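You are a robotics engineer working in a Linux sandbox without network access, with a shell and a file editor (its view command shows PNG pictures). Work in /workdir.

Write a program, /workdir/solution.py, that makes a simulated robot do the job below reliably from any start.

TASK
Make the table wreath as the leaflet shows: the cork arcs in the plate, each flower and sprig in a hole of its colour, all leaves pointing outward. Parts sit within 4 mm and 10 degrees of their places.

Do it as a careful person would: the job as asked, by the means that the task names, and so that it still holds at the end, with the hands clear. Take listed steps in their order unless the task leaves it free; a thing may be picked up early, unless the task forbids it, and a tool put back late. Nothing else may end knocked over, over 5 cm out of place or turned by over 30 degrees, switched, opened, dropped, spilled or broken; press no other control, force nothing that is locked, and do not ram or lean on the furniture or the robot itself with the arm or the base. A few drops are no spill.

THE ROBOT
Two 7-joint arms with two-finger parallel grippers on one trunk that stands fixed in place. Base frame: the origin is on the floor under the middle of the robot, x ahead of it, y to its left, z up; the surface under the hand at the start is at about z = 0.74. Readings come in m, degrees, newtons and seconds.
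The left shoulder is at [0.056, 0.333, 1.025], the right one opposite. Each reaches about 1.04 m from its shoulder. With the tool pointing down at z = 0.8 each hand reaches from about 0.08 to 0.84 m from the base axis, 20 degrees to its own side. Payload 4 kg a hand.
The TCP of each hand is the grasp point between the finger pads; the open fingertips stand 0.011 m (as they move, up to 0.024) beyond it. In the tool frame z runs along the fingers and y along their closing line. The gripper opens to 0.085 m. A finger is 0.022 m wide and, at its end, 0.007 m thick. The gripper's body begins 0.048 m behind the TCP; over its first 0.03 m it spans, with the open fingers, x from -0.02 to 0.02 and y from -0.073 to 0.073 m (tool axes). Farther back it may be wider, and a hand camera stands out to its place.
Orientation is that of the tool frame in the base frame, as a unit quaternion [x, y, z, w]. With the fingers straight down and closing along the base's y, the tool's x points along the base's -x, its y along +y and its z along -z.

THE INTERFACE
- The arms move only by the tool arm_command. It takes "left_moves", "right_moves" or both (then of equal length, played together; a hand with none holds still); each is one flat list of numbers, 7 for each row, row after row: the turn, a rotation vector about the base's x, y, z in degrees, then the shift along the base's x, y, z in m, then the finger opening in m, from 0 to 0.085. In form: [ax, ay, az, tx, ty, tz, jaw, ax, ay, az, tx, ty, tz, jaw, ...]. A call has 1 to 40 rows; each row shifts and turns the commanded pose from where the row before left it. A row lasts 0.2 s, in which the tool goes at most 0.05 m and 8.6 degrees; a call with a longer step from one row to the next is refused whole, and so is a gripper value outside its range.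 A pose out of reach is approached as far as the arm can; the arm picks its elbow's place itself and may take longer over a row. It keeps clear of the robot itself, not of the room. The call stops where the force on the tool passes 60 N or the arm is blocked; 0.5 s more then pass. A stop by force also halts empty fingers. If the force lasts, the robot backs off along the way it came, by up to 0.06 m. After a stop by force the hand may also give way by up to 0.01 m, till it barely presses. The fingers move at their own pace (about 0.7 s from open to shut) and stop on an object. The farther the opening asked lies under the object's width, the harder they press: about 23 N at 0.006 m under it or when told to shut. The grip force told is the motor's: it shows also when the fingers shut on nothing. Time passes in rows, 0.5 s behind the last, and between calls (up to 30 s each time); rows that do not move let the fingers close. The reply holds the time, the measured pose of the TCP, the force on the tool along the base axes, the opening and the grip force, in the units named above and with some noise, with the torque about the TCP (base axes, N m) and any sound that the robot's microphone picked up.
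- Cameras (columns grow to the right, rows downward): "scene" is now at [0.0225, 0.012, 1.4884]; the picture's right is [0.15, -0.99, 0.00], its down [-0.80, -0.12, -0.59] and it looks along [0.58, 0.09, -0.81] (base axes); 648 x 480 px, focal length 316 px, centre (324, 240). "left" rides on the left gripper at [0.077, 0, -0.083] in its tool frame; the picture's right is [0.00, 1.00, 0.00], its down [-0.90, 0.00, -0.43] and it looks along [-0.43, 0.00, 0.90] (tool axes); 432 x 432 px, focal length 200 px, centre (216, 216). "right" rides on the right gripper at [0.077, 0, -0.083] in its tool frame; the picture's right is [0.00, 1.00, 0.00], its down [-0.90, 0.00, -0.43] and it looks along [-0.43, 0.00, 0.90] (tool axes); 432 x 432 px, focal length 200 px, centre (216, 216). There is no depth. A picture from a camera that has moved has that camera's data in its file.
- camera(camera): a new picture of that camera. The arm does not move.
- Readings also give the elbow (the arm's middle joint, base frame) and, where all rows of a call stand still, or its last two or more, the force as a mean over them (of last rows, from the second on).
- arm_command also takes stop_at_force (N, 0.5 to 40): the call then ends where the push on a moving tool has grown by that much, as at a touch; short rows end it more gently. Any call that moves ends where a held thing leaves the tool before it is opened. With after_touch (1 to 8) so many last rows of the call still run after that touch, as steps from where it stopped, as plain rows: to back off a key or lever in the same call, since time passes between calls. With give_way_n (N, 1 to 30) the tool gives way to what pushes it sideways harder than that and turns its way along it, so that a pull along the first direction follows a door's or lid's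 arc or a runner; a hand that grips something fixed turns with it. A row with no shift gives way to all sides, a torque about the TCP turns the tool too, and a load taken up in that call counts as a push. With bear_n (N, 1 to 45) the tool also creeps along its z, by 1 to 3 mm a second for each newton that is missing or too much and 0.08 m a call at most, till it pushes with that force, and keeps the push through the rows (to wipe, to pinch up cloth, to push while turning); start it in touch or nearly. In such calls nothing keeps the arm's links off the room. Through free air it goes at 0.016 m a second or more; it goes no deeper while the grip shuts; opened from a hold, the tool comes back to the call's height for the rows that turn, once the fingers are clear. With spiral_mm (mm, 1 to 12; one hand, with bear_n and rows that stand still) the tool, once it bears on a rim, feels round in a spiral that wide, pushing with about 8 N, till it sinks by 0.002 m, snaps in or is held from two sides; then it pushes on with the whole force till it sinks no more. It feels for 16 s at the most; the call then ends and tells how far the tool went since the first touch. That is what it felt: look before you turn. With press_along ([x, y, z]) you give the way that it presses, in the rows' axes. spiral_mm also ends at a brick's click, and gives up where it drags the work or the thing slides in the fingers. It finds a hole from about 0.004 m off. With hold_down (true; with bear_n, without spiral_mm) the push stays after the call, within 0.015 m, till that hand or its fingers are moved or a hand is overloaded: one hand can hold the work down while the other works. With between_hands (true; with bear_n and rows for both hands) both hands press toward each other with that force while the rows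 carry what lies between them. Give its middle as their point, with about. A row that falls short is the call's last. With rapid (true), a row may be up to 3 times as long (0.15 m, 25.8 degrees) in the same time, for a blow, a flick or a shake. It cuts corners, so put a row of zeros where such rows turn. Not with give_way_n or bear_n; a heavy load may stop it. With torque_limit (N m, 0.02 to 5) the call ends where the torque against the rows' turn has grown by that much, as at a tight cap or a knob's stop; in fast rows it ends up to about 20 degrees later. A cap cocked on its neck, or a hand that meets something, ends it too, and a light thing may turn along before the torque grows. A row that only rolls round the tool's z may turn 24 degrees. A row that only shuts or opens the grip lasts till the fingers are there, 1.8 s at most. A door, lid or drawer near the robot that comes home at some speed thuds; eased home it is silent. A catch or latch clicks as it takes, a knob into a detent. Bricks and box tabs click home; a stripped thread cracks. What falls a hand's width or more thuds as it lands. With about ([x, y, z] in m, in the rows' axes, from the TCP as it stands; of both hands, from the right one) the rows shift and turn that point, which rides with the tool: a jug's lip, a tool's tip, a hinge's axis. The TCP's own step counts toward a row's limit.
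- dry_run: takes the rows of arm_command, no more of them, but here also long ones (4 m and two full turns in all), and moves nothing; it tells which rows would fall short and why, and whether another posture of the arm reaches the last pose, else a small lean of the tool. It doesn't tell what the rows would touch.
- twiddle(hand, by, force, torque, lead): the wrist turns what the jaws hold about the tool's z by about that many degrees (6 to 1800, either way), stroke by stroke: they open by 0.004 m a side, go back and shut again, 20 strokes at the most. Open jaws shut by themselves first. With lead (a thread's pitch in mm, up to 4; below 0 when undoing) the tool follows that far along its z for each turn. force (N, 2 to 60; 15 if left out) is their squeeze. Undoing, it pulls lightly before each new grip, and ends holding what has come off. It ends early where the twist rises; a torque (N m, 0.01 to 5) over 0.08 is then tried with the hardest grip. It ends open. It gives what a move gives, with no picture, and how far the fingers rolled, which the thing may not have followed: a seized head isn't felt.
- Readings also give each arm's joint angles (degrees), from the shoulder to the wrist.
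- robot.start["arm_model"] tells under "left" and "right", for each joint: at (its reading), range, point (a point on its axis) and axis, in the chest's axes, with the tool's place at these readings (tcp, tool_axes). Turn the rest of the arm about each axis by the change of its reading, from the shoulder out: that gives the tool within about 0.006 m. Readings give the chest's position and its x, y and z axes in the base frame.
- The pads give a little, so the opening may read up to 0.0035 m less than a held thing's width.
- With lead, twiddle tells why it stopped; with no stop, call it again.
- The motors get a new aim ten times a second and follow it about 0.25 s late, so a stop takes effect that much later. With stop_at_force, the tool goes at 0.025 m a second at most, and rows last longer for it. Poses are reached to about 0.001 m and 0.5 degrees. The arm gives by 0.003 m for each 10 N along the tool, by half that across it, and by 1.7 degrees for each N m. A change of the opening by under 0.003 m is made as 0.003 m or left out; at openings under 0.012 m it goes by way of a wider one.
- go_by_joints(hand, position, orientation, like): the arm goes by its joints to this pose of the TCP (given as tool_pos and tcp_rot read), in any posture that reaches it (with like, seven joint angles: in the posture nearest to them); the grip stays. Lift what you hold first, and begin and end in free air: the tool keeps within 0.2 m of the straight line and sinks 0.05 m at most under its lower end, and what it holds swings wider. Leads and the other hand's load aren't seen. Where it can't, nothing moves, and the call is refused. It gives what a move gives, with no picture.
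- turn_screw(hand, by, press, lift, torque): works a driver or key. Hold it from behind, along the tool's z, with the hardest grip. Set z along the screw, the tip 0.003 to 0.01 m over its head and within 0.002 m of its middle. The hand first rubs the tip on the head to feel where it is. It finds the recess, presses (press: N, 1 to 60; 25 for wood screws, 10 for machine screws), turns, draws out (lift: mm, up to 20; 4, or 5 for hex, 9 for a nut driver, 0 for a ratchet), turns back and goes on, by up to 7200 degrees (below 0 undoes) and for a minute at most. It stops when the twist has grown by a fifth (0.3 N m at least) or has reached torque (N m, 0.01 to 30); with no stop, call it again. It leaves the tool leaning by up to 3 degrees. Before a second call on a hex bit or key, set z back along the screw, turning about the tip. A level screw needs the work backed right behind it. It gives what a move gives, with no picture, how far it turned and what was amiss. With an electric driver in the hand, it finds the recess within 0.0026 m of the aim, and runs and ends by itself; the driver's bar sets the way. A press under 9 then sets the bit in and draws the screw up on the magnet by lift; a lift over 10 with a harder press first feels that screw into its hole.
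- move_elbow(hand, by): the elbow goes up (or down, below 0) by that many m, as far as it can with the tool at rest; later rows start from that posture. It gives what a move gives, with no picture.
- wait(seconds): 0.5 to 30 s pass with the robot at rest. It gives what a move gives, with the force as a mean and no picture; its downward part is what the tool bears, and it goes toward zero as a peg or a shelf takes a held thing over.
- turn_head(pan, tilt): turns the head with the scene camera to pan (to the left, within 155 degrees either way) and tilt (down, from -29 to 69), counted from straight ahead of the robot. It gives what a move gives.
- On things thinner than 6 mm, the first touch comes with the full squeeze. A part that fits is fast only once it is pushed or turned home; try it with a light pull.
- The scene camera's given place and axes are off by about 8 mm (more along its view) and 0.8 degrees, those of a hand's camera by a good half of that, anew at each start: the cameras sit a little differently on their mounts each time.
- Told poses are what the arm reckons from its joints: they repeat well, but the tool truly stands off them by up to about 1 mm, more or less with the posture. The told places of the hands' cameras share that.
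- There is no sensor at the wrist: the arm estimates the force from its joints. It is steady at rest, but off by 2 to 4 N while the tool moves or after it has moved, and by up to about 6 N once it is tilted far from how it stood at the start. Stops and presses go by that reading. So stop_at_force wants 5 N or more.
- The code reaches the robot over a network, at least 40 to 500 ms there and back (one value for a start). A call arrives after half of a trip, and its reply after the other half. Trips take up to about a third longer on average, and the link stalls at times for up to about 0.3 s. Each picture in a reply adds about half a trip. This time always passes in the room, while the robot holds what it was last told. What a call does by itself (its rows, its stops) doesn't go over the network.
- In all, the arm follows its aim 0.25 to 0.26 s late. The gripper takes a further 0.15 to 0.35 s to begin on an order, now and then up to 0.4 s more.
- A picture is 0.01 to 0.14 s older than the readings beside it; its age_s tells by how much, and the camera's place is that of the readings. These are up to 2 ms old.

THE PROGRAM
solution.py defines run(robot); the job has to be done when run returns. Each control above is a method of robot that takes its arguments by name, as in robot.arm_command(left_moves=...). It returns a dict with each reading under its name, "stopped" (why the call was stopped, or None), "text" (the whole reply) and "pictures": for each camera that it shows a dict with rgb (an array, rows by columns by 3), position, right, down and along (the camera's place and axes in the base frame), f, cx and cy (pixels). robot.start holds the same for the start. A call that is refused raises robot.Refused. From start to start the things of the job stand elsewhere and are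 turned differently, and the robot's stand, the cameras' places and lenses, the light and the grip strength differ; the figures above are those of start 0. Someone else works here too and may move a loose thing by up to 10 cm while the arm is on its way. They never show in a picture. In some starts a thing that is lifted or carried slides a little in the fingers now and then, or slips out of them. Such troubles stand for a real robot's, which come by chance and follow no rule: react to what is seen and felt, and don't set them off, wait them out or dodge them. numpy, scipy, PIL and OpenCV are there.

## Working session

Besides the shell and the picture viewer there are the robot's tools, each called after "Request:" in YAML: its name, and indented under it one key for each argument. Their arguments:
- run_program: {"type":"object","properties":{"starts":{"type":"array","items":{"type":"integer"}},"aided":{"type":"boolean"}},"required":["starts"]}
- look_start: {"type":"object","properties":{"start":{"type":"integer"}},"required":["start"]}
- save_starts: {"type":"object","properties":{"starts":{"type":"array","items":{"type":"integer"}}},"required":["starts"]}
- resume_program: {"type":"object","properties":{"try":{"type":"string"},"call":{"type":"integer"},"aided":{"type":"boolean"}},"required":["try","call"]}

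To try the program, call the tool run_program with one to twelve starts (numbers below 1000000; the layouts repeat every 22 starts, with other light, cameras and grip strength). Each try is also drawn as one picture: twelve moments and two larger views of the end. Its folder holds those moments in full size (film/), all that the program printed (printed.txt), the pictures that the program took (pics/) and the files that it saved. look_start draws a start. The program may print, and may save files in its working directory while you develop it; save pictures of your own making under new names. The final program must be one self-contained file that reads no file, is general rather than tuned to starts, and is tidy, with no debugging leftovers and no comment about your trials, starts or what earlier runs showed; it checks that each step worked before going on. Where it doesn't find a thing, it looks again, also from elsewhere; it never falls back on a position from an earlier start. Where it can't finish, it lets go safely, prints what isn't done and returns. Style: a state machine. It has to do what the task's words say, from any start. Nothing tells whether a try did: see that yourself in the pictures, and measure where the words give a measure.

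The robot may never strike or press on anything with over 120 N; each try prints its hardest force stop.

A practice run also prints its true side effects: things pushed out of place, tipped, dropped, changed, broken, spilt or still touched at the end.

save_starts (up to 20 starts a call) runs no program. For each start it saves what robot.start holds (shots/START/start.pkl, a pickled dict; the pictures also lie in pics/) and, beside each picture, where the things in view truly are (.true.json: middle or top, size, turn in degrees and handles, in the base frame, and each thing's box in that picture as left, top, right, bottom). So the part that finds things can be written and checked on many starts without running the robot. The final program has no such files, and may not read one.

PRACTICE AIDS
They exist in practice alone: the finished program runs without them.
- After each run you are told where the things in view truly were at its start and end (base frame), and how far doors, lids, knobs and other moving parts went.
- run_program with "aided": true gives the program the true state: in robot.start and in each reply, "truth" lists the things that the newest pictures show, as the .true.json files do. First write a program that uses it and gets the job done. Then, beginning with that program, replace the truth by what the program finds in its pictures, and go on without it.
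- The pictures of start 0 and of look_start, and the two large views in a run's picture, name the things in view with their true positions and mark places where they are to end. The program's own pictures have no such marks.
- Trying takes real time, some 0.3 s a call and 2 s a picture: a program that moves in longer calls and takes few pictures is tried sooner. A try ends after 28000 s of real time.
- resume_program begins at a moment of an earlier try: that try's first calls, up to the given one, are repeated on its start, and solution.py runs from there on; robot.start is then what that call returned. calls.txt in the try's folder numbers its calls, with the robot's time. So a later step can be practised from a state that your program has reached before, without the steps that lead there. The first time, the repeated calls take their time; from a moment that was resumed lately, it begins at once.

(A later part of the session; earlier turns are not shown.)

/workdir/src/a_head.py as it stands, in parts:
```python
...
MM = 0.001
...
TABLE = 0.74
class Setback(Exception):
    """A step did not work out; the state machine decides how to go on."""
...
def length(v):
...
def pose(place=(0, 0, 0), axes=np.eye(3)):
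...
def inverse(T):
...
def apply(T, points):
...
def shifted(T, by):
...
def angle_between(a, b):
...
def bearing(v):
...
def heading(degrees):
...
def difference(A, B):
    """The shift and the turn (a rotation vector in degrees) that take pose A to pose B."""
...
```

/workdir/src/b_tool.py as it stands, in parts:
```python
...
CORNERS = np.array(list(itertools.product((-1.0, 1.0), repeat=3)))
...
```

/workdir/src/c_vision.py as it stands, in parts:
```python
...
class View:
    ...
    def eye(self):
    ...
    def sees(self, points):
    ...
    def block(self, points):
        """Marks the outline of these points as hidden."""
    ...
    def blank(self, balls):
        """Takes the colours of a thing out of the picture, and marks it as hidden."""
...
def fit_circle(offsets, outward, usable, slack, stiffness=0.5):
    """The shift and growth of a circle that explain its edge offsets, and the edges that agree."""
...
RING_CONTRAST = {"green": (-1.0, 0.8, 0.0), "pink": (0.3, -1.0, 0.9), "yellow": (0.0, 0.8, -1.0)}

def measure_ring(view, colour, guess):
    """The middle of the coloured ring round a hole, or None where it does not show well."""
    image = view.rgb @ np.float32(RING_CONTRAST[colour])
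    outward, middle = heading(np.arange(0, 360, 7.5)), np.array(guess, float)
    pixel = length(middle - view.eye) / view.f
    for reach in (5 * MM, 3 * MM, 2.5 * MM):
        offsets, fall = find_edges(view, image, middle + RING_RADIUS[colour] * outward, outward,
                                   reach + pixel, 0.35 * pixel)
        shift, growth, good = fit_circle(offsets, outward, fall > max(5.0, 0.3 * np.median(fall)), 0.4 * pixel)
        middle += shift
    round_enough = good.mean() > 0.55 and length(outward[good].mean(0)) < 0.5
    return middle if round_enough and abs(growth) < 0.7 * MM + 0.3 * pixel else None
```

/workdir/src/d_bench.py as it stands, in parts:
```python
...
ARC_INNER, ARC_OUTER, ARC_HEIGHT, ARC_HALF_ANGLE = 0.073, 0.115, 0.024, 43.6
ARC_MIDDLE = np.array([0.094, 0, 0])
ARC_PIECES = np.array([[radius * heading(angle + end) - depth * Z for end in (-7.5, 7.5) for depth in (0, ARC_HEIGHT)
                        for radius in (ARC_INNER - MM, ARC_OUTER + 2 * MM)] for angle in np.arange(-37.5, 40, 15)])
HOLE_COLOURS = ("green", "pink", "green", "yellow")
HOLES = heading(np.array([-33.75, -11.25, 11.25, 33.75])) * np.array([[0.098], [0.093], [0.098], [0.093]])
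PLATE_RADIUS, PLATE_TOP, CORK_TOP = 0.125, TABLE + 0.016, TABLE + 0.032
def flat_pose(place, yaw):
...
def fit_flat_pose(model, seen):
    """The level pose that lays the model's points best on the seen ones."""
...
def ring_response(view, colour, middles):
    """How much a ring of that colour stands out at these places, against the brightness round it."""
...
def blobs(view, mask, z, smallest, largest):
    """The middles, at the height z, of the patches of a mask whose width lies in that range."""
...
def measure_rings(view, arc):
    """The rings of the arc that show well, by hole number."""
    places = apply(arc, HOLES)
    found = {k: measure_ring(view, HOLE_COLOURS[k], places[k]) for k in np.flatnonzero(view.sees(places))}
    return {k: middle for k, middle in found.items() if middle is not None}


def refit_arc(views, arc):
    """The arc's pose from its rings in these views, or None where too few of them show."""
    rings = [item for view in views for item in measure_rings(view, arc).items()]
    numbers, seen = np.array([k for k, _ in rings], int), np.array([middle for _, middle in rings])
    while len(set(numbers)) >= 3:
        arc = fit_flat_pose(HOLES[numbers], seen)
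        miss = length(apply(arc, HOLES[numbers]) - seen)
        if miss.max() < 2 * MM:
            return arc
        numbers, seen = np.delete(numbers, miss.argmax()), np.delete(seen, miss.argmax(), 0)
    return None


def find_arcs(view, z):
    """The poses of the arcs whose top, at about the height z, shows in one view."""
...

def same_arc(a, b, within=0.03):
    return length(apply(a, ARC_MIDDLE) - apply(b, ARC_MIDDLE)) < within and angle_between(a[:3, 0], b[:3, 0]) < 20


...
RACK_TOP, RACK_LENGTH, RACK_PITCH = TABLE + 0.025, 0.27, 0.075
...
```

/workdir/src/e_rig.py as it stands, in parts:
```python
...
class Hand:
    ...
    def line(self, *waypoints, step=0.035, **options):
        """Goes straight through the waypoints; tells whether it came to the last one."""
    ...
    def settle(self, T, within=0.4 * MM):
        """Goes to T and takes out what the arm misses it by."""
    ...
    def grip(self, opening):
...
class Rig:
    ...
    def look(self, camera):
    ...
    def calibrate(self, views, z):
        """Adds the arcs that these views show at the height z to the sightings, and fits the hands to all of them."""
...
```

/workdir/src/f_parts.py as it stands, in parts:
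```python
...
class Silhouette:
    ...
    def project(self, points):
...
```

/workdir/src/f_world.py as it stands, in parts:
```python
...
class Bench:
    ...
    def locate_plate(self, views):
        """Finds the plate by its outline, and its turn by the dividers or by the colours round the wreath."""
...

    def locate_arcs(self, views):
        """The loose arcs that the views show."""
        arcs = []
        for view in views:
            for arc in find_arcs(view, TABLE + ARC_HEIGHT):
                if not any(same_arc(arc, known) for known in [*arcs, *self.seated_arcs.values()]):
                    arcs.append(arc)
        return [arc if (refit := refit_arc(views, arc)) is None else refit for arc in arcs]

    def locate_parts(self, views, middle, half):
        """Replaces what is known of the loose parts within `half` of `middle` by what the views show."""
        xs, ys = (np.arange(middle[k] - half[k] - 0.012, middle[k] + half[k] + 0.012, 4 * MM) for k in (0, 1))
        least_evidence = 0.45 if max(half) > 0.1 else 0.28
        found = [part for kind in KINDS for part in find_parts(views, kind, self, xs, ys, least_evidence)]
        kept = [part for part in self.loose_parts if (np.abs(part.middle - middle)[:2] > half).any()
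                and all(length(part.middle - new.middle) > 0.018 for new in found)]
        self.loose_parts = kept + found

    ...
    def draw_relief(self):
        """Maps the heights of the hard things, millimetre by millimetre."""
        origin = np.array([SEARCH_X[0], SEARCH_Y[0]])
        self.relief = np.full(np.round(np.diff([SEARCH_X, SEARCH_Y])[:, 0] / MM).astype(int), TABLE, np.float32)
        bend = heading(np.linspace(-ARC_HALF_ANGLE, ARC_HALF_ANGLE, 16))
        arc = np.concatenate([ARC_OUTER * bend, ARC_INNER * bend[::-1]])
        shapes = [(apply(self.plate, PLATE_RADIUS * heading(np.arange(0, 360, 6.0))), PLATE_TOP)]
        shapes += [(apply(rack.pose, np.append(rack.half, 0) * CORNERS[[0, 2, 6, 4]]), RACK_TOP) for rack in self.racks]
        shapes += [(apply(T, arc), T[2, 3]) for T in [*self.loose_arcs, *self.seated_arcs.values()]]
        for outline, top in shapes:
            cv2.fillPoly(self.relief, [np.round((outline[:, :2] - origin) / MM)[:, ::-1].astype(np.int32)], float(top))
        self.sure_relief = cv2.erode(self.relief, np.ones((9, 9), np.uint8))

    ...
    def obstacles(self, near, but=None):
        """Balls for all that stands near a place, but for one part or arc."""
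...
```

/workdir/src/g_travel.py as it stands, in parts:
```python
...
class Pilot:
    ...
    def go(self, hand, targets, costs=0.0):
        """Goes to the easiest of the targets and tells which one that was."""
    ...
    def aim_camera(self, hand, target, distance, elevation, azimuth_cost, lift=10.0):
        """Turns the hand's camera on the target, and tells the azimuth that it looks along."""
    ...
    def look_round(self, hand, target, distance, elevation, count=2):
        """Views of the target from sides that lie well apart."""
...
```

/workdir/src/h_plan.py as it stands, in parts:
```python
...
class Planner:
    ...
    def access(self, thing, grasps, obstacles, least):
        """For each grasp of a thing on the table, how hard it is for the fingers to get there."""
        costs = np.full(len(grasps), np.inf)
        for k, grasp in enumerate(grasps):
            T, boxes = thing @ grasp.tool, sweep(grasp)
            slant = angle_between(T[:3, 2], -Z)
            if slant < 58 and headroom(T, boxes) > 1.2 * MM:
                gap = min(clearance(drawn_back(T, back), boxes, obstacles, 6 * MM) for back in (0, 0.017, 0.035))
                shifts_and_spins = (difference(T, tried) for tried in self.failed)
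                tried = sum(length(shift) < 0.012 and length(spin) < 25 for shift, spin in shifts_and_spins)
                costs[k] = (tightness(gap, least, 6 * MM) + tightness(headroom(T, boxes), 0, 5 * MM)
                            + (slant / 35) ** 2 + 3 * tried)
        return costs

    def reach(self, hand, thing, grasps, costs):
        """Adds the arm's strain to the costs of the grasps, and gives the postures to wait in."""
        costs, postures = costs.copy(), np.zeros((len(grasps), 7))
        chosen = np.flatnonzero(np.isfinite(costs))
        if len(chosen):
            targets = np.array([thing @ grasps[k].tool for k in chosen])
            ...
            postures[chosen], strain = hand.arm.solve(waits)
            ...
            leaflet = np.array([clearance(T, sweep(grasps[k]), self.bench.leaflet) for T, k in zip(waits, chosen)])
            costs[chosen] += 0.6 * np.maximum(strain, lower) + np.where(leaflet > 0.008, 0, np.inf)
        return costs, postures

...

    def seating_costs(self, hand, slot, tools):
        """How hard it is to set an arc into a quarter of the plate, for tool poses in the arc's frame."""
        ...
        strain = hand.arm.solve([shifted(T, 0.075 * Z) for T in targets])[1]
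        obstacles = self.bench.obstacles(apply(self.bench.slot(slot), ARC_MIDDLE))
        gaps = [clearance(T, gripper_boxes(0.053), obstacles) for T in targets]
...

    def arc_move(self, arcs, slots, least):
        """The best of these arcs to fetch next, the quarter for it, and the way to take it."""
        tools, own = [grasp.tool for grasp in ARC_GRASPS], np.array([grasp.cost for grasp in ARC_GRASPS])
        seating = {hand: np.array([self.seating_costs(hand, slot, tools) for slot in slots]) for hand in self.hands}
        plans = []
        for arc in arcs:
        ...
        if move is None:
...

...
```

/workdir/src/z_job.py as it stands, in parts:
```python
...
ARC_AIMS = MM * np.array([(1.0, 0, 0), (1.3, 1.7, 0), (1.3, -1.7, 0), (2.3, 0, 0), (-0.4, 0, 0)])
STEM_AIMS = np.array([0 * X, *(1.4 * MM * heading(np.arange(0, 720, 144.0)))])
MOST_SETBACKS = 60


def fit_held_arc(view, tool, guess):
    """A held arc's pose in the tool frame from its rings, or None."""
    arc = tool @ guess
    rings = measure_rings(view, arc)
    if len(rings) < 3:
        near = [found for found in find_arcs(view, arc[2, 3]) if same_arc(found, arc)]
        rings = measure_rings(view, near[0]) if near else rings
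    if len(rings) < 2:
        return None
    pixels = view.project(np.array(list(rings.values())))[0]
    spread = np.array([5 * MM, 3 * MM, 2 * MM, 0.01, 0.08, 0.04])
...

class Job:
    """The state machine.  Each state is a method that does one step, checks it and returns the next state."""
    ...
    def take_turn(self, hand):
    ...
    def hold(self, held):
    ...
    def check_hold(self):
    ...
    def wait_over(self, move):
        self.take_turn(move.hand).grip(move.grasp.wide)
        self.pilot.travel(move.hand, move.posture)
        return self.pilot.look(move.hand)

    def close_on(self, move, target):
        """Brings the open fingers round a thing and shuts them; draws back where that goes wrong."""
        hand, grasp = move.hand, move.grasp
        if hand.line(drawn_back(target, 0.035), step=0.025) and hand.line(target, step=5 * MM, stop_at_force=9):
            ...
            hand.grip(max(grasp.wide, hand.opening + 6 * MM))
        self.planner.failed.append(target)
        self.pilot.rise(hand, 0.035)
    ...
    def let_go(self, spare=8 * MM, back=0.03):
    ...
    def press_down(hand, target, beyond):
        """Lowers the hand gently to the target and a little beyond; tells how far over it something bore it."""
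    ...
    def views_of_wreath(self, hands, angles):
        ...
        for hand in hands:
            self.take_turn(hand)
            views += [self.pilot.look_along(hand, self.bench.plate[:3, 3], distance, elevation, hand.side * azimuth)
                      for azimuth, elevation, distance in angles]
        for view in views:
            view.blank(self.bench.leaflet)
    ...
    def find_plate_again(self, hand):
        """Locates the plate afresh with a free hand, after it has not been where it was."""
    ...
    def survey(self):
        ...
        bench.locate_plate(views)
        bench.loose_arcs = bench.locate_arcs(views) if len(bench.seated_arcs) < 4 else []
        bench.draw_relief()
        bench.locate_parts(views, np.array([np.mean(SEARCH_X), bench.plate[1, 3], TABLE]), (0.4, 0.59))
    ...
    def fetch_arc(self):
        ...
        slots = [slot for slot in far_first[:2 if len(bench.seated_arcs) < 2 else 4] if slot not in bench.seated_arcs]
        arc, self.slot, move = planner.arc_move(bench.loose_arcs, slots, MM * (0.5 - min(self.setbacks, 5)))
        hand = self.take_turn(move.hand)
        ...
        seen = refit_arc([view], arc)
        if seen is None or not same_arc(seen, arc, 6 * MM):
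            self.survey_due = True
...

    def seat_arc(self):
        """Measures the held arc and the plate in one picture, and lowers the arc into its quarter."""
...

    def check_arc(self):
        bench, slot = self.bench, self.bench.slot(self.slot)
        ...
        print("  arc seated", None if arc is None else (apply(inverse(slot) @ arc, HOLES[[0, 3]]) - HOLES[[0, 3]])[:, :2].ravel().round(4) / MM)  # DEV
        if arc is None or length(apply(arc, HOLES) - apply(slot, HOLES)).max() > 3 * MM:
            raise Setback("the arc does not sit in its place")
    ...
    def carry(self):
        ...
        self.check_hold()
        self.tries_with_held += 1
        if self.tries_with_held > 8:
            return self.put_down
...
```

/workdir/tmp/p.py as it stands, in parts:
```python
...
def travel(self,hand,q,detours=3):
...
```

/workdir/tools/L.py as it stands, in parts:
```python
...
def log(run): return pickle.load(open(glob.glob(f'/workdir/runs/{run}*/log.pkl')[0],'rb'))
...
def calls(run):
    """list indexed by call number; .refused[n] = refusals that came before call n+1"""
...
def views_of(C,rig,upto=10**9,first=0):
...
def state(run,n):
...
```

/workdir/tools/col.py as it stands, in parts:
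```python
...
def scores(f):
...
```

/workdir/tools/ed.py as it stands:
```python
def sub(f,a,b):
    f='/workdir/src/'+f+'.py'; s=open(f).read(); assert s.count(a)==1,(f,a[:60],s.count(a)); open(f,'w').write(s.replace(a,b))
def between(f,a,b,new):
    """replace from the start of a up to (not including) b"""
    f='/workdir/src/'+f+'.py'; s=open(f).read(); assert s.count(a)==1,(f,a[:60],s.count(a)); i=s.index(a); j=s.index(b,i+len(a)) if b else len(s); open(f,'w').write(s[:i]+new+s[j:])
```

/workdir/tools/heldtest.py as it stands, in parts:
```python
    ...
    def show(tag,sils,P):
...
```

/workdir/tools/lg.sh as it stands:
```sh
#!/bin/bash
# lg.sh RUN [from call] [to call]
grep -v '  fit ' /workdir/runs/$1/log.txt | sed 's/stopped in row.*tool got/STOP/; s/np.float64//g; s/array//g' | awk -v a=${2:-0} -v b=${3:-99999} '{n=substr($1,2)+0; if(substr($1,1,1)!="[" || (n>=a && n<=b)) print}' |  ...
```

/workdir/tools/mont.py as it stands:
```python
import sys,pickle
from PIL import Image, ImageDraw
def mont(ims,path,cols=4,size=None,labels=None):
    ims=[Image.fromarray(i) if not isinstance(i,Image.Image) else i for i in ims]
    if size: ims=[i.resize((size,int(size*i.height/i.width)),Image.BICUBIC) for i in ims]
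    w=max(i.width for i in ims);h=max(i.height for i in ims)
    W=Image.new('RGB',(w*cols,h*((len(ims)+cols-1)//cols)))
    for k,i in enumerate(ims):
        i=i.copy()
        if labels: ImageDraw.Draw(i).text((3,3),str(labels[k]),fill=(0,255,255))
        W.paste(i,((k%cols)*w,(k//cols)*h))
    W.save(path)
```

```bash
cd /workdir && F='File\|^  \| fit \|lead\|yaws\|aside\|\] [a-z_]*$'; W=150 tools/lg.sh 020_start43 318 510 | grep -v "$F\|shift\|rings\| over\|held\|gripped" | head -42; echo; W=150 tools/lg.sh 020_start41 265 420 | grep -v "$F\|rings\|gripped\|pick\|part \|handover" | head -60
```

```text
[321 t727 r743]   pick right leaf 50 4.7 access [0.] [-39.  33. -25. 105.  22.  52. -63.]
[324 t732 r747]   part sprig [ 0.4    -0.4878  0.7488] 79 [147.33   0.52   0.24] [-0.  -0.1 -0.3] [-0.4 -0.1  0.1]
[330 t741 r753] fetch_part: the thing has left the fingers
[363 t809 r837]   survey [ 0.5423 -0.0273] -7.6026405402948 0 2 [2, 4, 4]
[367 t837 r862]   pick right leaf 50 4.6 access [0.] [-34.  43. -31.  88.  30.  59. -22.]
[370 t851 r869]   part sprig [ 0.5099 -0.5131  0.7489] 80 [286.86   0.6    0.16] [ 0.4 -0.9 -0.6] [-0.6 -1.2  0.7]
[375 t860 r885]   handover crown 0 1.0 0.3 [ 14.  47. -45.  79.  25.  48. 111.] [-42.  55. -40.  90. -31.  65. -19.]
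[388 t901 r923]   REFUSED go_by_joints it found no way there; nothing moved
[406 t940 r960]   examine (1, 2) sprig [0.71 0.02] [0.2 2.1 0.6] -4.5 4.0 
[414 t960 r979]   pick right leaf 50 5.3 access [0.1] [-54.  35. -31. 103.  12.  48. -37.]
[417 t973 r987]   part sprig [ 0.4138 -0.5053  0.748 ] 92 [123.26   0.51   0.26] [0.1 0.  0.1] [ 0.2 -0.1 -0. ]
[423 t982 r998]   handover crown 0 1.3 0.6 [ 22.  42. -40.  85.  39.  43.  96.] [-39.  55. -31.  93. -42.  68.  32.]
[438 t1021 r1035]   REFUSED go_by_joints it found no way there; nothing moved
[455 t1056 r1072]   examine (2, 0) sprig [0.64 0.07] [ 2.7 -1.6 -1.7] 11.1 5.5 TRUE [0.422, -0.037, 0.775] {'tilt': 3} twist 6.8
[460 t1075 r1099]   pick right leaf -50 5.2 access [0.1] [-19.  54. -29.  64.  34.  69. -27.]
[463 t1085 r1105]   part sprig [ 0.6877 -0.4726  0.7507] 78 [207.14   0.55   0.23] [-0.2 -0.3 -0. ] [1.2 2.  0.7]
[470 t1095 r1120]   handover crown 0 1.8 0.9 [ 19.  45. -40.  79.  36.  46. 103.] [-34.  61. -36.  76. -28.  80. -82.]
[483 t1136 r1158]   REFUSED go_by_joints it found no way there; nothing moved
[502 t1178 r1204]   examine (2, 2) sprig [0.71 0.01] [ 0.5 -1.6  0.3] 1.7 1.5 
[508 t1206 r1245] fetch_part: the sprig is not where it was
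[508 t1206 r1246] fetch_part: no loose sprig is known

[265 t655 r669]   held  tip [0. 0. 0.] [0.54 0.09] [0.05 0.17] mid [ 27.8 -17.2  26. ] moved [-0.3  0.1 -0.1] [0.5 1.6 0.3]
[282 t688 r699]   held  tip [-0.   0.1 -0. ] [0.43 0.12] [0.03 0.2  0.01 0.15] mid [-1.  -0.1 16.7] moved [-0.8  0.1  0.3] [-0.4  1.8  1.3]
[285 t696 r706]   shift [-3  0] 0.78 0.47
[285 t696 r706] plant: the sprig has slid in the fingers
[293 t720 r729]   held  tip [0.1 0.4 0. ] [0.44 0.12] [0.02 0.07 0.28 0.11] mid [-0.9 -0.1 18.9] moved [0.1 0.1 2.2] [-0.9  2.5 -1.8]
[296 t727 r736]   shift [-3  0] 0.83 0.51
[296 t727 r736] plant: the sprig has slid in the fingers
[304 t751 r760]   held  tip [0.1 0.1 0. ] [0.45 0.13] [0.03 0.07 0.31 0.11] mid [-0.8 -0.  21.5] moved [0.1 0.  2.6] [ 0.8  1.4 -0.7]
[307 t759 r767]   shift [0 0] 0.9 0.9
[311 t765 r773]   shift [0 0] 0.79 0.79
[311 t765 r773]   over 0.1 STOP slide 0.0 lateral [ 0.3 -0.3 -0.1] [0. 0. 0.]
[315 t770 r778]   examine (1, 0) sprig [0.66 0.05] [-1.2 -1.2 -0.8] 0.4 3.9 
[336 t823 r832]   held  tip [-0.  -0.2  0. ] [0.41 0.12] [0.05 0.24 0.05 0.12] mid [-0.5 -0.  16.9] moved [-0.3  0.  -0. ] [0.  0.1 1.6]
[339 t831 r840]   shift [-2  0] 0.7 0.54
[339 t831 r840] plant: the sprig has slid in the fingers
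[347 t856 r864]   held  tip [-0.1 -0.4 -0. ] [0.42 0.12] [0.07 0.08 0.1  0.15] mid [ 0.3  0.1 20.6] moved [0.9 0.2 3.7] [-0.6  1.9 -2.2]
[350 t864 r875]   shift [0 0] 0.79 0.79
[356 t872 r884]   shift [0 0] 0.85 0.85
[356 t872 r884]   over 1.4 STOP slide 0.0 lateral [-0.7  0.2 -1.4] [0. 0. 0.]
[360 t877 r888]   examine (2, 2) sprig [0.72 0.01] [ 0.1 -1.4  0.5] -0.4 0.7 
[385 t934 r941]   held  tip [-0.4 -0.1  0. ] [0.45 0.07] [0.06 0.08 0.04 0.09] mid [ 0.6 -0.1 17.2] moved [ 0.5 -0.3  0.8] [-0.6 -1.4  1.4]
[391 t948 r954]   shift [-3  0] 0.77 0.51
[391 t948 r954] plant: the sprig has slid in the fingers
[399 t974 r976]   held  tip [-0.2  0.3 -0. ] [0.4  0.11] [0.04 0.25 0.03 0.1 ] mid [ 1.  -0.2 20.1] moved [ 0.4 -0.   2.9] [0.3 0.9 0.5]
[402 t981 r983]   shift [-3  0] 0.72 0.29
[402 t981 r983] plant: the sprig has slid in the fingers
[410 t1005 r1005]   held  tip [-0.1  0.2 -0. ] [0.4  0.12] [0.08 0.24 0.09 0.1 ] mid [ 0.6 -0.  22.8] moved [-0.5  0.1  2.7] [-0.2  2.5  0.3]
[413 t1012 r1011]   shift [0 0] 0.84 0.84
[416 t1015 r1015]   shift [-4  0] 0.74 0.31
[416 t1015 r1015]   over 21.6 STOP slide 3.0 lateral [ -0.2   0.2 -21.6] [0. 0. 0.]
[416 t1015 r1015] plant: the sprig did not go into its hole
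```

```bash
cd /workdir && cp -r src tmp/src_020 && python3 - <<'E'
import sys; sys.path.insert(0,'tools')
from ed import *
sub('c_vision','''def measure_ring(view, colour, guess):
    """The middle of the coloured ring round a hole, or None where it does not show well."""
    image = view.rgb @ np.float32(RING_CONTRAST[colour])
    outward, middle = heading(np.arange(0, 360, 7.5)), np.array(guess, float)
''','''def measure_ring(view, colour, guess, axes=np.eye(3)):
    """The middle of the coloured ring round a hole along the z of `axes`, or None where it does not show well."""
    image = view.rgb @ np.float32(RING_CONTRAST[colour])
    spokes, middle = heading(np.arange(0, 360, 7.5)), np.array(guess, float)
    outward = spokes @ axes.T
''')
sub('c_vision','''fit_circle(offsets, outward, fall > max(5.0, 0.3 * np.median(fall)), 0.4 * pixel)
        middle += shift
    round_enough = good.mean() > 0.55 and length(outward[good].mean(0)) < 0.5''','''fit_circle(offsets, spokes, fall > max(5.0, 0.3 * np.median(fall)), 0.4 * pixel)
        middle += axes @ shift
    round_enough = good.mean() > 0.55 and length(spokes[good].mean(0)) < 0.5''')
sub('d_bench','''    found = {k: measure_ring(view, HOLE_COLOURS[k], places[k]) for k in np.flatnonzero(view.sees(places))}''','''    found = {k: measure_ring(view, HOLE_COLOURS[k], places[k], arc[:3, :3]) for k in np.flatnonzero(view.sees(places))}''')
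sub('d_bench','''    """The arc's pose from its rings in these views, or None where too few of them show."""''','''    """The arc's pose, at its known height and slant, from its rings in these views; None where too few show."""''')
sub('d_bench','''        arc = fit_flat_pose(HOLES[numbers], seen)
''','''        arc = fit_flat_pose(apply(arc, HOLES[numbers]), seen) @ arc
''')
sub('d_bench','''def same_arc(a, b, within=0.03):''','''def fit_arc(views, arc, pivot, spread):
    """The pose that fits the arc's rings best, and how many rings each view shows.

    The arc may have shifted (m) and turned (radians) in the frame `pivot` by about `spread`.
    """
    rings = [measure_rings(view, arc) for view in views]
    shown = [(view, list(own), view.project([*own.values()])[0]) for view, own in zip(views, rings) if own]

    def moved(x):
        return pivot @ pose((x * spread)[:3], Rotation.from_rotvec((x * spread)[3:]).as_matrix()) @ inverse(pivot) @ arc

    def residuals(x):
        places = apply(moved(x), HOLES)
        misses = [(view.project(places[numbers])[0] - pixels).ravel() / 0.25 for view, numbers, pixels in shown]
        return np.concatenate([x, *misses])

    return moved(least_squares(residuals, np.zeros(6), loss="soft_l1", f_scale=3.0).x), np.array([*map(len, rings)])


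def fit_loose_arc(views, arc):
    """The pose of an arc that may lie at any height and slant, or None where its rings don't show from two sides."""
    for _ in range(2):
        arc, counts = fit_arc(views, arc, pose(apply(arc, ARC_MIDDLE)), np.array([0.01] * 3 + [0.2] * 3))
    if counts.max() < 3 or (counts >= 2).sum() < 2:
        return None
    level = pose((TABLE + ARC_HEIGHT) * Z) @ flat_pose(apply(arc, ARC_MIDDLE) * (X + Y), bearing(arc[:3, 0])) @ pose(-ARC_MIDDLE)
    return arc if aloft(arc) else refit_arc(views, level)


def aloft(arc):
    """Whether an arc lies on something other than the table."""
    return apply(arc, HOLES)[:, 2].max() > TABLE + ARC_HEIGHT + 4 * MM


def ring_evidence(views, colour, places):
    """How much the views agree on a ring of that colour at these places."""
    return sum(np.clip(ring_response(view, colour, places), 0, 0.3) * view.sees(places) for view in views) + 0.003


def arcs_through_rings(views, known):
    """The arcs other than the known ones, at any height and slant, each found from its pink ring."""
    turns = Rotation.from_euler("ZXY", list(itertools.product(range(0, 360, 3), range(-28, 29, 4), (-16, 0, 16))), True)
    spread = np.array([turns.apply(hole - HOLES[1]) for hole in HOLES])
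    seeds, z = [], TABLE + ARC_HEIGHT
    for view in views:
        for pink in blobs(view, view.scores["pink"] > 0, z, 8 * MM, 24 * MM):
            ray = pink + np.outer(np.arange(0, 0.042, 2 * MM), (view.eye - pink) / (view.eye[2] - z))
            evidence = ring_evidence(views, "pink", ray)
            seeds.append((evidence.max(), ray[evidence.argmax()]))
    arcs, tried = [], [apply(arc, HOLES[1]) for arc in known]
    for _, pink in sorted(seeds, key=lambda seed: -seed[0]):
        near = sorted((view for view in views if view.sees(pink)), key=lambda view: length(view.eye - pink))[:4]
        if len(near) > 1 and len(arcs) + len(known) < 4 and all(length(pink - other) > 6 * MM for other in tried):
            tried.append(pink)
            best = np.prod([ring_evidence(near, HOLE_COLOURS[k], pink + spread[k]) for k in (0, 2, 3)], 0).argmax()
            arc = fit_loose_arc(near, pose(pink, turns[best].as_matrix()) @ pose(-HOLES[1]))
            if arc is not None and not any(same_arc(arc, other, 0.015) for other in [*known, *arcs]):
                arcs.append(arc)
    return arcs


def same_arc(a, b, within=0.03):''')
E
cat > tmp/arctest.py <<'E'
import sys,re,time; sys.path.insert(0,'tools')
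from L import *
runs=sys.argv[1:]
for run in runs:
    C=calls(run); starts=[]; last=None
    for l in open(f'runs/{run}/log.txt'):
        m=re.match(r'\[(\d+) .*\] survey$',l)
        if m: last=int(m[1])
        m=re.match(r'\[(\d+) .*\]   survey \[',l)
        if m: starts.append((last,int(m[1])))
    for a,b in starts:
        j,k=state(run,b)
        if k!=b or len(j.bench.seated_arcs)==4: continue
        vs=[v for v in views_of(C,j.rig,b+1,a+1) if v.camera!='scene']
        for v in vs: v.blank(j.bench.leaflet)
        t=time.time(); new=arcs_through_rings(vs,list(j.bench.seated_arcs.values())); t=time.time()-t
        out=[]
        for arc in new:
            d=min([length(apply(arc,HOLES)-apply(o,HOLES)).max()/MM for o in j.bench.loose_arcs],default=999)
            out.append('%.1f'%d if not aloft(arc) else 'ALOFT %s z%s tilt %.0f'%(apply(arc,ARC_MIDDLE)[:2].round(3),((apply(arc,HOLES)[:,2]-TABLE)/MM).round(),angle_between(arc[:3,2],Z)))
        print(run,b,'seated',len(j.bench.seated_arcs),'old',len(j.bench.loose_arcs),'new',len(new),out,'%.1fs'%t,flush=True)
E
python3 tmp/arctest.py $(ls runs | grep '^020\|^018')
```

```text
018_start1 32 seated 0 old 4 new 4 ['0.0', '0.2', '0.0', '0.1'] 1.0s
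018_start11 32 seated 0 old 4 new 4 ['0.1', '0.0', '0.2', '0.3'] 1.0s
018_start12 32 seated 0 old 4 new 4 ['0.2', '0.2', '0.3', '0.4'] 1.0s
018_start13 32 seated 0 old 4 new 4 ['0.3', '0.2', '0.1', '0.3'] 1.0s
018_start15 32 seated 0 old 4 new 4 ['0.1', '0.3', '0.1', '0.3'] 1.0s
018_start16 32 seated 0 old 4 new 4 ['0.2', '0.2', '0.1', '0.0'] 0.8s
018_start17 32 seated 0 old 4 new 4 ['0.1', '0.0', '0.3', '0.1'] 0.9s
018_start2 32 seated 0 old 4 new 4 ['0.2', '0.3', '0.3', '0.1'] 0.9s
018_start2 152 seated 3 old 1 new 1 ['0.2'] 0.3s
018_start4 32 seated 0 old 4 new 4 ['0.0', '0.0', '0.0', '0.0'] 1.0s
018_start6 32 seated 0 old 4 new 4 ['0.2', '0.2', '0.1', '0.1'] 1.0s
018_start8 32 seated 0 old 4 new 4 ['0.5', '0.5', '0.1', '0.1'] 1.0s
018_start9 32 seated 0 old 4 new 4 ['0.1', '0.1', '0.1', '0.1'] 1.0s
020_start22 32 seated 0 old 4 new 4 ['0.1', '0.1', '0.2', '0.1'] 0.9s
020_start23 32 seated 0 old 3 new 4 ['0.0', '0.1', '0.2', 'ALOFT [ 0.424 -0.217] z[25. 25. 26. 33.] tilt 166'] 0.9s
020_start23 139 seated 3 old 1 new 1 ['0.3'] 0.3s
020_start25 32 seated 0 old 4 new 4 ['0.4', '0.0', '0.3', '0.1'] 0.9s
020_start26 32 seated 0 old 4 new 4 ['0.1', '0.4', '0.2', '0.5'] 1.0s
020_start26 130 seated 2 old 2 new 2 ['0.0', '0.2'] 0.5s
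020_start27 32 seated 0 old 4 new 4 ['0.3', '0.1', '0.4', '0.2'] 0.9s
020_start27 108 seated 1 old 2 new 3 ['ALOFT [0.401 0.026] z[40. 40. 39. 40.] tilt 1', '0.5', '0.0'] 0.7s
020_start27 207 seated 1 old 2 new 3 ['0.7', 'ALOFT [0.387 0.015] z[40. 40. 40. 40.] tilt 2', '0.2'] 0.7s
020_start27 251 seated 1 old 3 new 3 ['ALOFT [0.386 0.015] z[40. 40. 39. 40.] tilt 2', '0.5', '0.0'] 0.7s
020_start27 327 seated 1 old 3 new 3 ['0.2', 'ALOFT [ 0.38  -0.001] z[29. 33. 40. 51.] tilt 19', '0.1'] 0.7s
020_start27 403 seated 1 old 3 new 3 ['0.3', 'ALOFT [ 0.376 -0.006] z[28. 32. 38. 48.] tilt 17', '0.2'] 0.7s
020_start27 479 seated 1 old 3 new 3 ['0.2', 'ALOFT [ 0.372 -0.008] z[28. 32. 37. 47.] tilt 17', '0.1'] 0.7s
020_start27 555 seated 1 old 3 new 3 ['ALOFT [ 0.368 -0.012] z[28. 31. 35. 45.] tilt 18', '0.3', '0.0'] 0.7s
020_start29 32 seated 0 old 4 new 4 ['0.1', '0.0', '0.2', '0.0'] 0.9s
020_start32 32 seated 0 old 4 new 4 ['0.1', '0.1', '0.2', '0.1'] 0.9s
020_start36 32 seated 0 old 4 new 4 ['0.4', '0.3', '0.1', '0.4'] 0.9s
020_start40 32 seated 0 old 4 new 4 ['0.2', '0.0', '0.3', '0.2'] 0.9s
020_start41 32 seated 0 old 4 new 4 ['0.2', '0.1', '0.1', '0.0'] 0.9s
020_start41 80 seated 0 old 4 new 4 ['0.2', '0.2', '0.1', '0.1'] 0.9s
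020_start42 32 seated 0 old 4 new 4 ['0.4', '0.1', '0.1', '0.2'] 0.9s
020_start43 32 seated 0 old 4 new 4 ['0.2', '0.1', '0.1', '0.0'] 0.9s
```

```bash
cd /workdir && python3 - <<'E'
import sys; sys.path.insert(0,'tools')
from ed import *
between('d_bench','    if counts.max() < 3 or (counts >= 2)','def aloft(arc)','''    if counts.max() < 3 or (counts >= 2).sum() < 2 or angle_between(arc[:3, 2], Z) > 45:
        return None
    return arc if aloft(arc) else refit_arc(views, flat_pose((*arc[:2, 3], TABLE + ARC_HEIGHT), bearing(arc[:3, 0])))


''')
between('f_world','    def locate_arcs(self, views):','    def locate_parts(','''    def locate_arcs(self, views):
        """Finds the arcs that are not yet known to be seated."""
        self.loose_arcs = []
        for arc in arcs_through_rings(views, list(self.seated_arcs.values())):
            slot = next((slot for slot in range(4) if self.sits_in(arc, slot)), None)
            if slot is None:
                self.loose_arcs.append(arc)
            else:
                self.seated_arcs[slot] = self.slot(slot)

    def sits_in(self, arc, slot):
        return length(apply(arc, HOLES) - apply(self.slot(slot), HOLES)).max() < 3 * MM

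''')
between('f_world','        arc = np.concatenate([ARC_OUTER * bend','        self.sure_relief = cv2','''        strips = np.stack([ARC_OUTER * bend[:-1], ARC_OUTER * bend[1:], ARC_INNER * bend[1:], ARC_INNER * bend[:-1]], 1)
        shapes = [(apply(self.plate, PLATE_RADIUS * heading(np.arange(0, 360, 6.0))), PLATE_TOP)]
        shapes += [(apply(rack.pose, np.append(rack.half, 0) * CORNERS[[0, 2, 6, 4]]), RACK_TOP) for rack in self.racks]
        shapes += [(strip, strip[:, 2].max()) for T in [*self.loose_arcs, *self.seated_arcs.values()]
                   for strip in apply(T, strips)]
        for outline, top in sorted(shapes, key=lambda shape: shape[1]):
            cv2.fillPoly(self.relief, [np.round((outline[:, :2] - origin) / MM)[:, ::-1].astype(np.int32)], float(top))
''')
sub('z_job','''        bench.loose_arcs = bench.locate_arcs(views) if len(bench.seated_arcs) < 4 else []
''','''        bench.locate_arcs(views)
''')
between('z_job','''    arc = tool @ guess
    rings = measure_rings(view, arc)''','class Job:','''    arc = tool @ guess
    if len(measure_rings(view, arc)) < 3:
        arc = next((found for found in find_arcs(view, arc[2, 3]) if same_arc(found, arc)), arc)
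    arc, counts = fit_arc([view], arc, tool, np.array([5 * MM, 3 * MM, 2 * MM, 0.01, 0.08, 0.04]))
    return inverse(tool) @ arc if counts[0] >= 2 else None


''')
E
grep -n "fit_held_arc" -B2 -A12 src/z_job.py | sed -n 1,22p
```

```text
14-
15-
16:def fit_held_arc(view, tool, guess):
17-    """A held arc's pose in the tool frame from its rings, or None."""
18-    arc = tool @ guess
19-    if len(measure_rings(view, arc)) < 3:
20-        arc = next((found for found in find_arcs(view, arc[2, 3]) if same_arc(found, arc)), arc)
21-    arc, counts = fit_arc([view], arc, tool, np.array([5 * MM, 3 * MM, 2 * MM, 0.01, 0.08, 0.04]))
22-    return inverse(tool) @ arc if counts[0] >= 2 else None
23-
24-
25-class Job:
26-    """The state machine.  Each state is a method that does one step, checks it and returns the next state."""
27-
28-    def __init__(self, robot):
--
229-        self.check_hold()
230-        view = self.pilot.look(hand)
231:        in_hand = fit_held_arc(view, hand.tool, held.pose)
232-        if in_hand is None:
233-            raise Setback("the held arc's rings don't show")
234-        self.hold(held._replace(pose=in_hand))
```

```bash
cd /workdir && python3 - <<'E'
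import sys; sys.path.insert(0,'tools')
from ed import *
between('z_job','        arc, self.slot, move = planner.arc_move(','''        if seen is None or not same_arc(seen, arc, 6 * MM):''','''        topmost = max(bench.loose_arcs, key=lambda arc: apply(arc, ARC_MIDDLE)[2])
        arc, self.slot, move = planner.arc_move([topmost] if aloft(topmost) else bench.loose_arcs, slots,
                                                MM * (0.5 - min(self.setbacks, 5)))
        hand = self.take_turn(move.hand)
        views = self.pilot.look_round(hand, apply(arc, ARC_MIDDLE), 0.18, 62, 3)
        closer = fit_loose_arc(views, arc) if aloft(arc) else None
        if not aloft(arc):
            for view in views:
                view.block(apply(bench.plate, PLATE_RADIUS * heading(np.arange(0, 360, 15.0))))
            self.rig.calibrate(views, TABLE + ARC_HEIGHT)
        print("  mount", hand.name, (self.rig.mounts[hand.name][:3, 3] / MM).round(1), "aloft" * aloft(arc), closer is not None and ((apply(closer, HOLES) - apply(arc, HOLES)) / MM).round(1).ravel())  # DEV
        seen = refit_arc([self.wait_over(move)], arc if closer is None else closer)
        bench.loose_arcs = [other for other in bench.loose_arcs if other is not arc]
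''')
between('z_job','    def seat_arc(self):','    def check_arc(self):','''    def look_at_held_arc(self):
        """Fits the held arc anew; gives the picture, with the arc marked as hiding what is behind it."""
        held, tool = self.held, self.held.hand.tool
        self.check_hold()
        view = self.pilot.look(held.hand)
        arc = fit_held_arc(view, tool @ held.pose, tool)
        if arc is None:
            raise Setback("the held arc's rings don't show")
        self.hold(held._replace(pose=inverse(tool) @ arc))
        print("  arc in hand", np.round(difference(held.pose, self.held.pose)[0] / MM, 1), difference(held.pose, self.held.pose)[1].round(1))  # DEV
        for piece in apply(arc, ARC_PIECES):
            view.block(piece)
        return view

    def seat_arc(self):
        """Measures the held arc and the plate in one picture, and lowers the arc into its quarter."""
        bench, hand, before = self.bench, self.take_turn(self.held.hand), self.bench.plate
        aside = min(self.tries_with_held, 1) * (0.03 * heading(137.5 * self.tries_with_held) + 0.02 * Z)
        hovers = [bench.slot(self.slot) @ pose(aside + (x, 0, 0.076)) for x in (-0.07, -0.05, -0.09)]
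        self.pilot.go(hand, np.array(hovers) @ inverse(self.held.pose), np.array([0, 3, 3]))
        view = self.look_at_held_arc()
        try:
            bench.locate_plate([view])
        except Setback:
            self.find_plate_again(hand.other)
            raise
        if length(difference(before, bench.plate)[0]) > 0.01:
            raise Setback("the plate was not where it had been")
        hand.line(shifted(bench.slot(self.slot) @ inverse(self.held.pose), 0.05 * Z))
        for aim in ARC_AIMS:
            target = bench.slot(self.slot) @ pose(aim) @ inverse(self.held.pose)
            if not hand.line(shifted(target, 0.012 * Z), step=5 * MM, stop_at_force=9):
                self.tries_with_held = MOST_TRIES
                raise Setback("the way down into the quarter is not free")
            hand.settle(shifted(target, 0.012 * Z))
            over = self.press_down(hand, target, 2 * MM)
            print("  arc over", round(over / MM, 1), self.rig.readings["stopped"])  # DEV
            if over < 2 * MM:
                self.let_go()
                return self.check_arc
            hand.line(shifted(target, 0.016 * Z))
            self.look_at_held_arc()
        raise Setback("the arc does not go into its place")

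''')
between('z_job','def fit_held_arc(view, tool, guess):','class Job:','')
sub('d_bench','def aloft(arc):','''def fit_held_arc(view, arc, tool):
    """The pose of an arc that may have slid in the fingers of the tool, or None where too few rings show."""
    if len(measure_rings(view, arc)) < 3:
        arc = next((found for found in find_arcs(view, arc[2, 3]) if same_arc(found, arc)), arc)
    arc, counts = fit_arc([view], arc, tool, np.array([5 * MM, 3 * MM, 2 * MM, 0.01, 0.08, 0.04]))
    return arc if counts[0] >= 2 else None


def aloft(arc):''')
sub('z_job','MOST_SETBACKS = 60\n','MOST_TRIES = 8  # with one hold on a thing\nMOST_SETBACKS = 60\n')
sub('z_job','''        self.tries_with_held += 1
        if self.tries_with_held > 8:''','''        self.tries_with_held += 1 if self.held.kind else 2
        if self.tries_with_held > MOST_TRIES:''')
sub('z_job','if arc is None or length(apply(arc, HOLES) - apply(slot, HOLES)).max() > 3 * MM:','if arc is None or not bench.sits_in(arc, self.slot):')
# inspect: holder first on a retry
sub('z_job','''            self.take_turn(hand)
        self.pilot.aim_camera(watcher''','''            self.take_turn(hand)
            if self.tries_with_held > 2:
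                self.pilot.go(hand, stands, np.abs(np.abs(yaws) - 180) / 60)
        self.pilot.aim_camera(watcher''')
# failure memory
sub('z_job','''        self.take_turn(move.hand).grip(move.grasp.wide)
        self.pilot.travel(move.hand, move.posture)
''','''        self.take_turn(move.hand).grip(move.grasp.wide)
        try:
            self.pilot.travel(move.hand, move.posture)
        except Setback:
            self.planner.failed.append(move)
            raise
''')
sub('z_job','self.planner.failed.append(target)','self.planner.failed.append(move)')
sub('h_plan','''                shifts_and_spins = (difference(T, tried) for tried in self.failed)
''','''                shifts_and_spins = (difference(T, move.target) for move in self.failed)
''')
sub('h_plan','''            costs[chosen] += 0.6 * np.maximum(strain, lower) + np.where(leaflet > 0.008, 0, np.inf)
''','''            under_other_arm = np.maximum(-hand.side * targets[:, 1, 3] - 0.33, 0) / 0.04
            failures = sum(length(targets[:, :3, 3] - move.target[:3, 3]) < 0.05
                           for move in self.failed if move.hand is hand)
            costs[chosen] += (0.6 * np.maximum(strain, lower) + np.where(leaflet > 0.008, 0, np.inf)
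                              + under_other_arm ** 2 + 1.5 * failures)
''')
sub('h_plan','def seating_costs(self, hand, slot, tools):','def seating_costs(self, hand, slot, tools, but):')
sub('h_plan','obstacles = self.bench.obstacles(apply(self.bench.slot(slot), ARC_MIDDLE))','obstacles = self.bench.obstacles(apply(self.bench.slot(slot), ARC_MIDDLE), but)')
sub('h_plan','''        seating = {hand: np.array([self.seating_costs(hand, slot, tools) for slot in slots]) for hand in self.hands}
''','''        only = arcs[0] if len(arcs) == 1 else None
        seating = {hand: np.array([self.seating_costs(hand, slot, tools, only) for slot in slots])
                   for hand in self.hands}
''')
E
sed -n 1,200p exp/state.py | head -40; ls runs/020_start27/state_*; ls runs/020_start27
```

```text
import pickle as _pk
def _dump(job,path):
    G=globals(); robot=job.rig.robot
    class P(_pk.Pickler):
        def persistent_id(s,o):
            if o is robot: return ('robot',0)
            if isinstance(o,Kind): return ('kind',o.name)
            if isinstance(o,View) or o is job.bench.relief and o is not None: return ('none',0)
            if isinstance(o,type) and G.get(o.__name__) is o and o.__module__==Job.__module__: return ('cls',o.__name__)
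            if isinstance(o,dict) and o is job.rig.readings and o.get('pictures'): return ('dict',_pk.dumps({k:v for k,v in o.items() if k!='pictures'}).hex())
    with open(path,'wb') as f: P(f).dump(job)
def _load(path,robot=None):
    G=globals()
    class U(_pk.Unpickler):
        def persistent_load(s,p):
            return robot if p[0]=='robot' else {k.name:k for k in KINDS}[p[1]] if p[0]=='kind' else None if p[0]=='none' else G[p[1]] if p[0]=='cls' else _pk.loads(bytes.fromhex(p[1]))
    job=U(open(path,'rb')).load()
    if job.bench.plate is not None: job.bench.draw_relief()
    job.planner.tables={}
    return job
def draw(view,parts,near,half=0.06,size=240,carrier=np.eye(4)):
    c,d=view.project(apply(carrier,near)); r=half*view.f/d; k=size/2/r
    im=cv2.warpAffine(view.rgb.clip(0,255).astype(np.uint8),np.array([[k,0,size/2-k*c[0]],[0,k,size/2-k*c[1]]]),(size,size),flags=cv2.INTER_CUBIC)
    for p in parts:
        b=moved_balls(carrier,p.balls); px,dd=view.project(b[:,:3])
        for grp,col in ((p.kind.green,(0,255,255)),(~p.kind.green,(255,0,255))):
            m=np.zeros((size,size),np.uint8)
            for u,z,rr in zip(px[grp],dd[grp],b[grp,3]): cv2.circle(m,tuple(np.round(((u-c)*k+size/2)*16).astype(int).tolist()),int(rr*view.f/z*k*16),1,-1,shift=4)
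            cv2.drawContours(im,cv2.findContours(m,cv2.RETR_EXTERNAL,cv2.CHAIN_APPROX_NONE)[0],-1,col,1)
    return im
def sil(s,P,half=0.045,size=260,near=None):
    """silhouette support with model overlay"""
    c,l=s.project((apply(P,[0.018*s.kind.leafy,0,0.026]) if near is None else near)[None]); c=c[0]; k=size/2/(half*s.f/l[0,2]); M=np.array([[k,0,size/2-k*c[0]],[0,k,size/2-k*c[1]]])
    g,w=(cv2.warpAffine(x,M,(size,size)) for x in s.support)
    im=np.full((size,size,3),60,np.uint8); im[g<-0.5]=(0,0,0); im[w>0.5]=(110,110,160); im[g>0.5]=(0,130,0)
    px,l=s.project(apply(P,s.kind.balls[:,:3]))
    for grp,col in ((s.kind.green,(0,255,255)),(~s.kind.green,(255,0,255))):
        m=np.zeros((size,size),np.uint8)
        for u,z,rr in zip(px[grp],l[grp,2],s.kind.balls[grp,3]): cv2.circle(m,tuple(np.round(((u-c)*k+size/2)*16).astype(int).tolist()),int(rr*s.f/z*k*16),1,-1,shift=4)
        cv2.drawContours(im,cv2.findContours(m,cv2.RETR_EXTERNAL,cv2.CHAIN_APPROX_NONE)[0],-1,col,1)
runs/020_start27/state_0000.pkl
runs/020_start27/state_0032.pkl
runs/020_start27/state_0059.pkl
runs/020_start27/state_0076.pkl
runs/020_start27/state_0108.pkl
runs/020_start27/state_0175.pkl
runs/020_start27/state_0207.pkl
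runs/020_start27/state_0219.pkl
runs/020_start27/state_0251.pkl
runs/020_start27/state_0295.pkl
runs/020_start27/state_0327.pkl
runs/020_start27/state_0371.pkl
runs/020_start27/state_0403.pkl
runs/020_start27/state_0447.pkl
runs/020_start27/state_0479.pkl
runs/020_start27/state_0523.pkl
runs/020_start27/state_0555.pkl
calls.pkl
log.txt
pics
printed.txt
solution.py
state_0000.pkl
state_0032.pkl
state_0059.pkl
state_0076.pkl
state_0108.pkl
state_0175.pkl
state_0207.pkl
state_0219.pkl
state_0251.pkl
state_0295.pkl
state_0327.pkl
state_0371.pkl
state_0403.pkl
state_0447.pkl
state_0479.pkl
state_0523.pkl
state_0555.pkl
```

```bash
cd /workdir && ls && wc -l src/* && cat tools/build.sh && tools/build.sh dev "_LIMIT=1600" && python3 -c "import ast;ast.parse(open('solution.py').read())" && python3 -m pyflakes solution.py | head -20; df -h /workdir | tail -1; free -m
```

```text
__pycache__
exp
pics
runs
shots
solution.py
src
start0
tmp
tools
    95 src/a_head.py
    71 src/b_kin.py
    63 src/b_tool.py
   133 src/c_vision.py
   270 src/d_bench.py
   207 src/e_rig.py
   420 src/f_parts.py
   197 src/f_world.py
   118 src/g_travel.py
   267 src/h_plan.py
   566 src/z_job.py
  2407 total
#!/bin/bash
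# build.sh dev ["python statements: _LIMIT=..; _RESUME=('run',call); _STOP='expr'"] | build.sh (final: DEV lines stripped)
cd /workdir
if [ "$1" = dev ]; then cat src/[a-z]_*.py exp/rec.py > solution.py; [ -n "$2" ] && echo "$2" >> solution.py
else cat src/[a-z]_*.py | grep -v '# DEV$' > solution.py; fi
python3 -m py_compile solution.py && wc -l solution.py
2454 solution.py
/dev/vda        252G  8.4G   73G  11% /
               total        used        free      shared  buff/cache   available
Mem:            3984         393        3115          13         716        3591
Swap:              0           0           0
python3.13: No module named pyflakes
```

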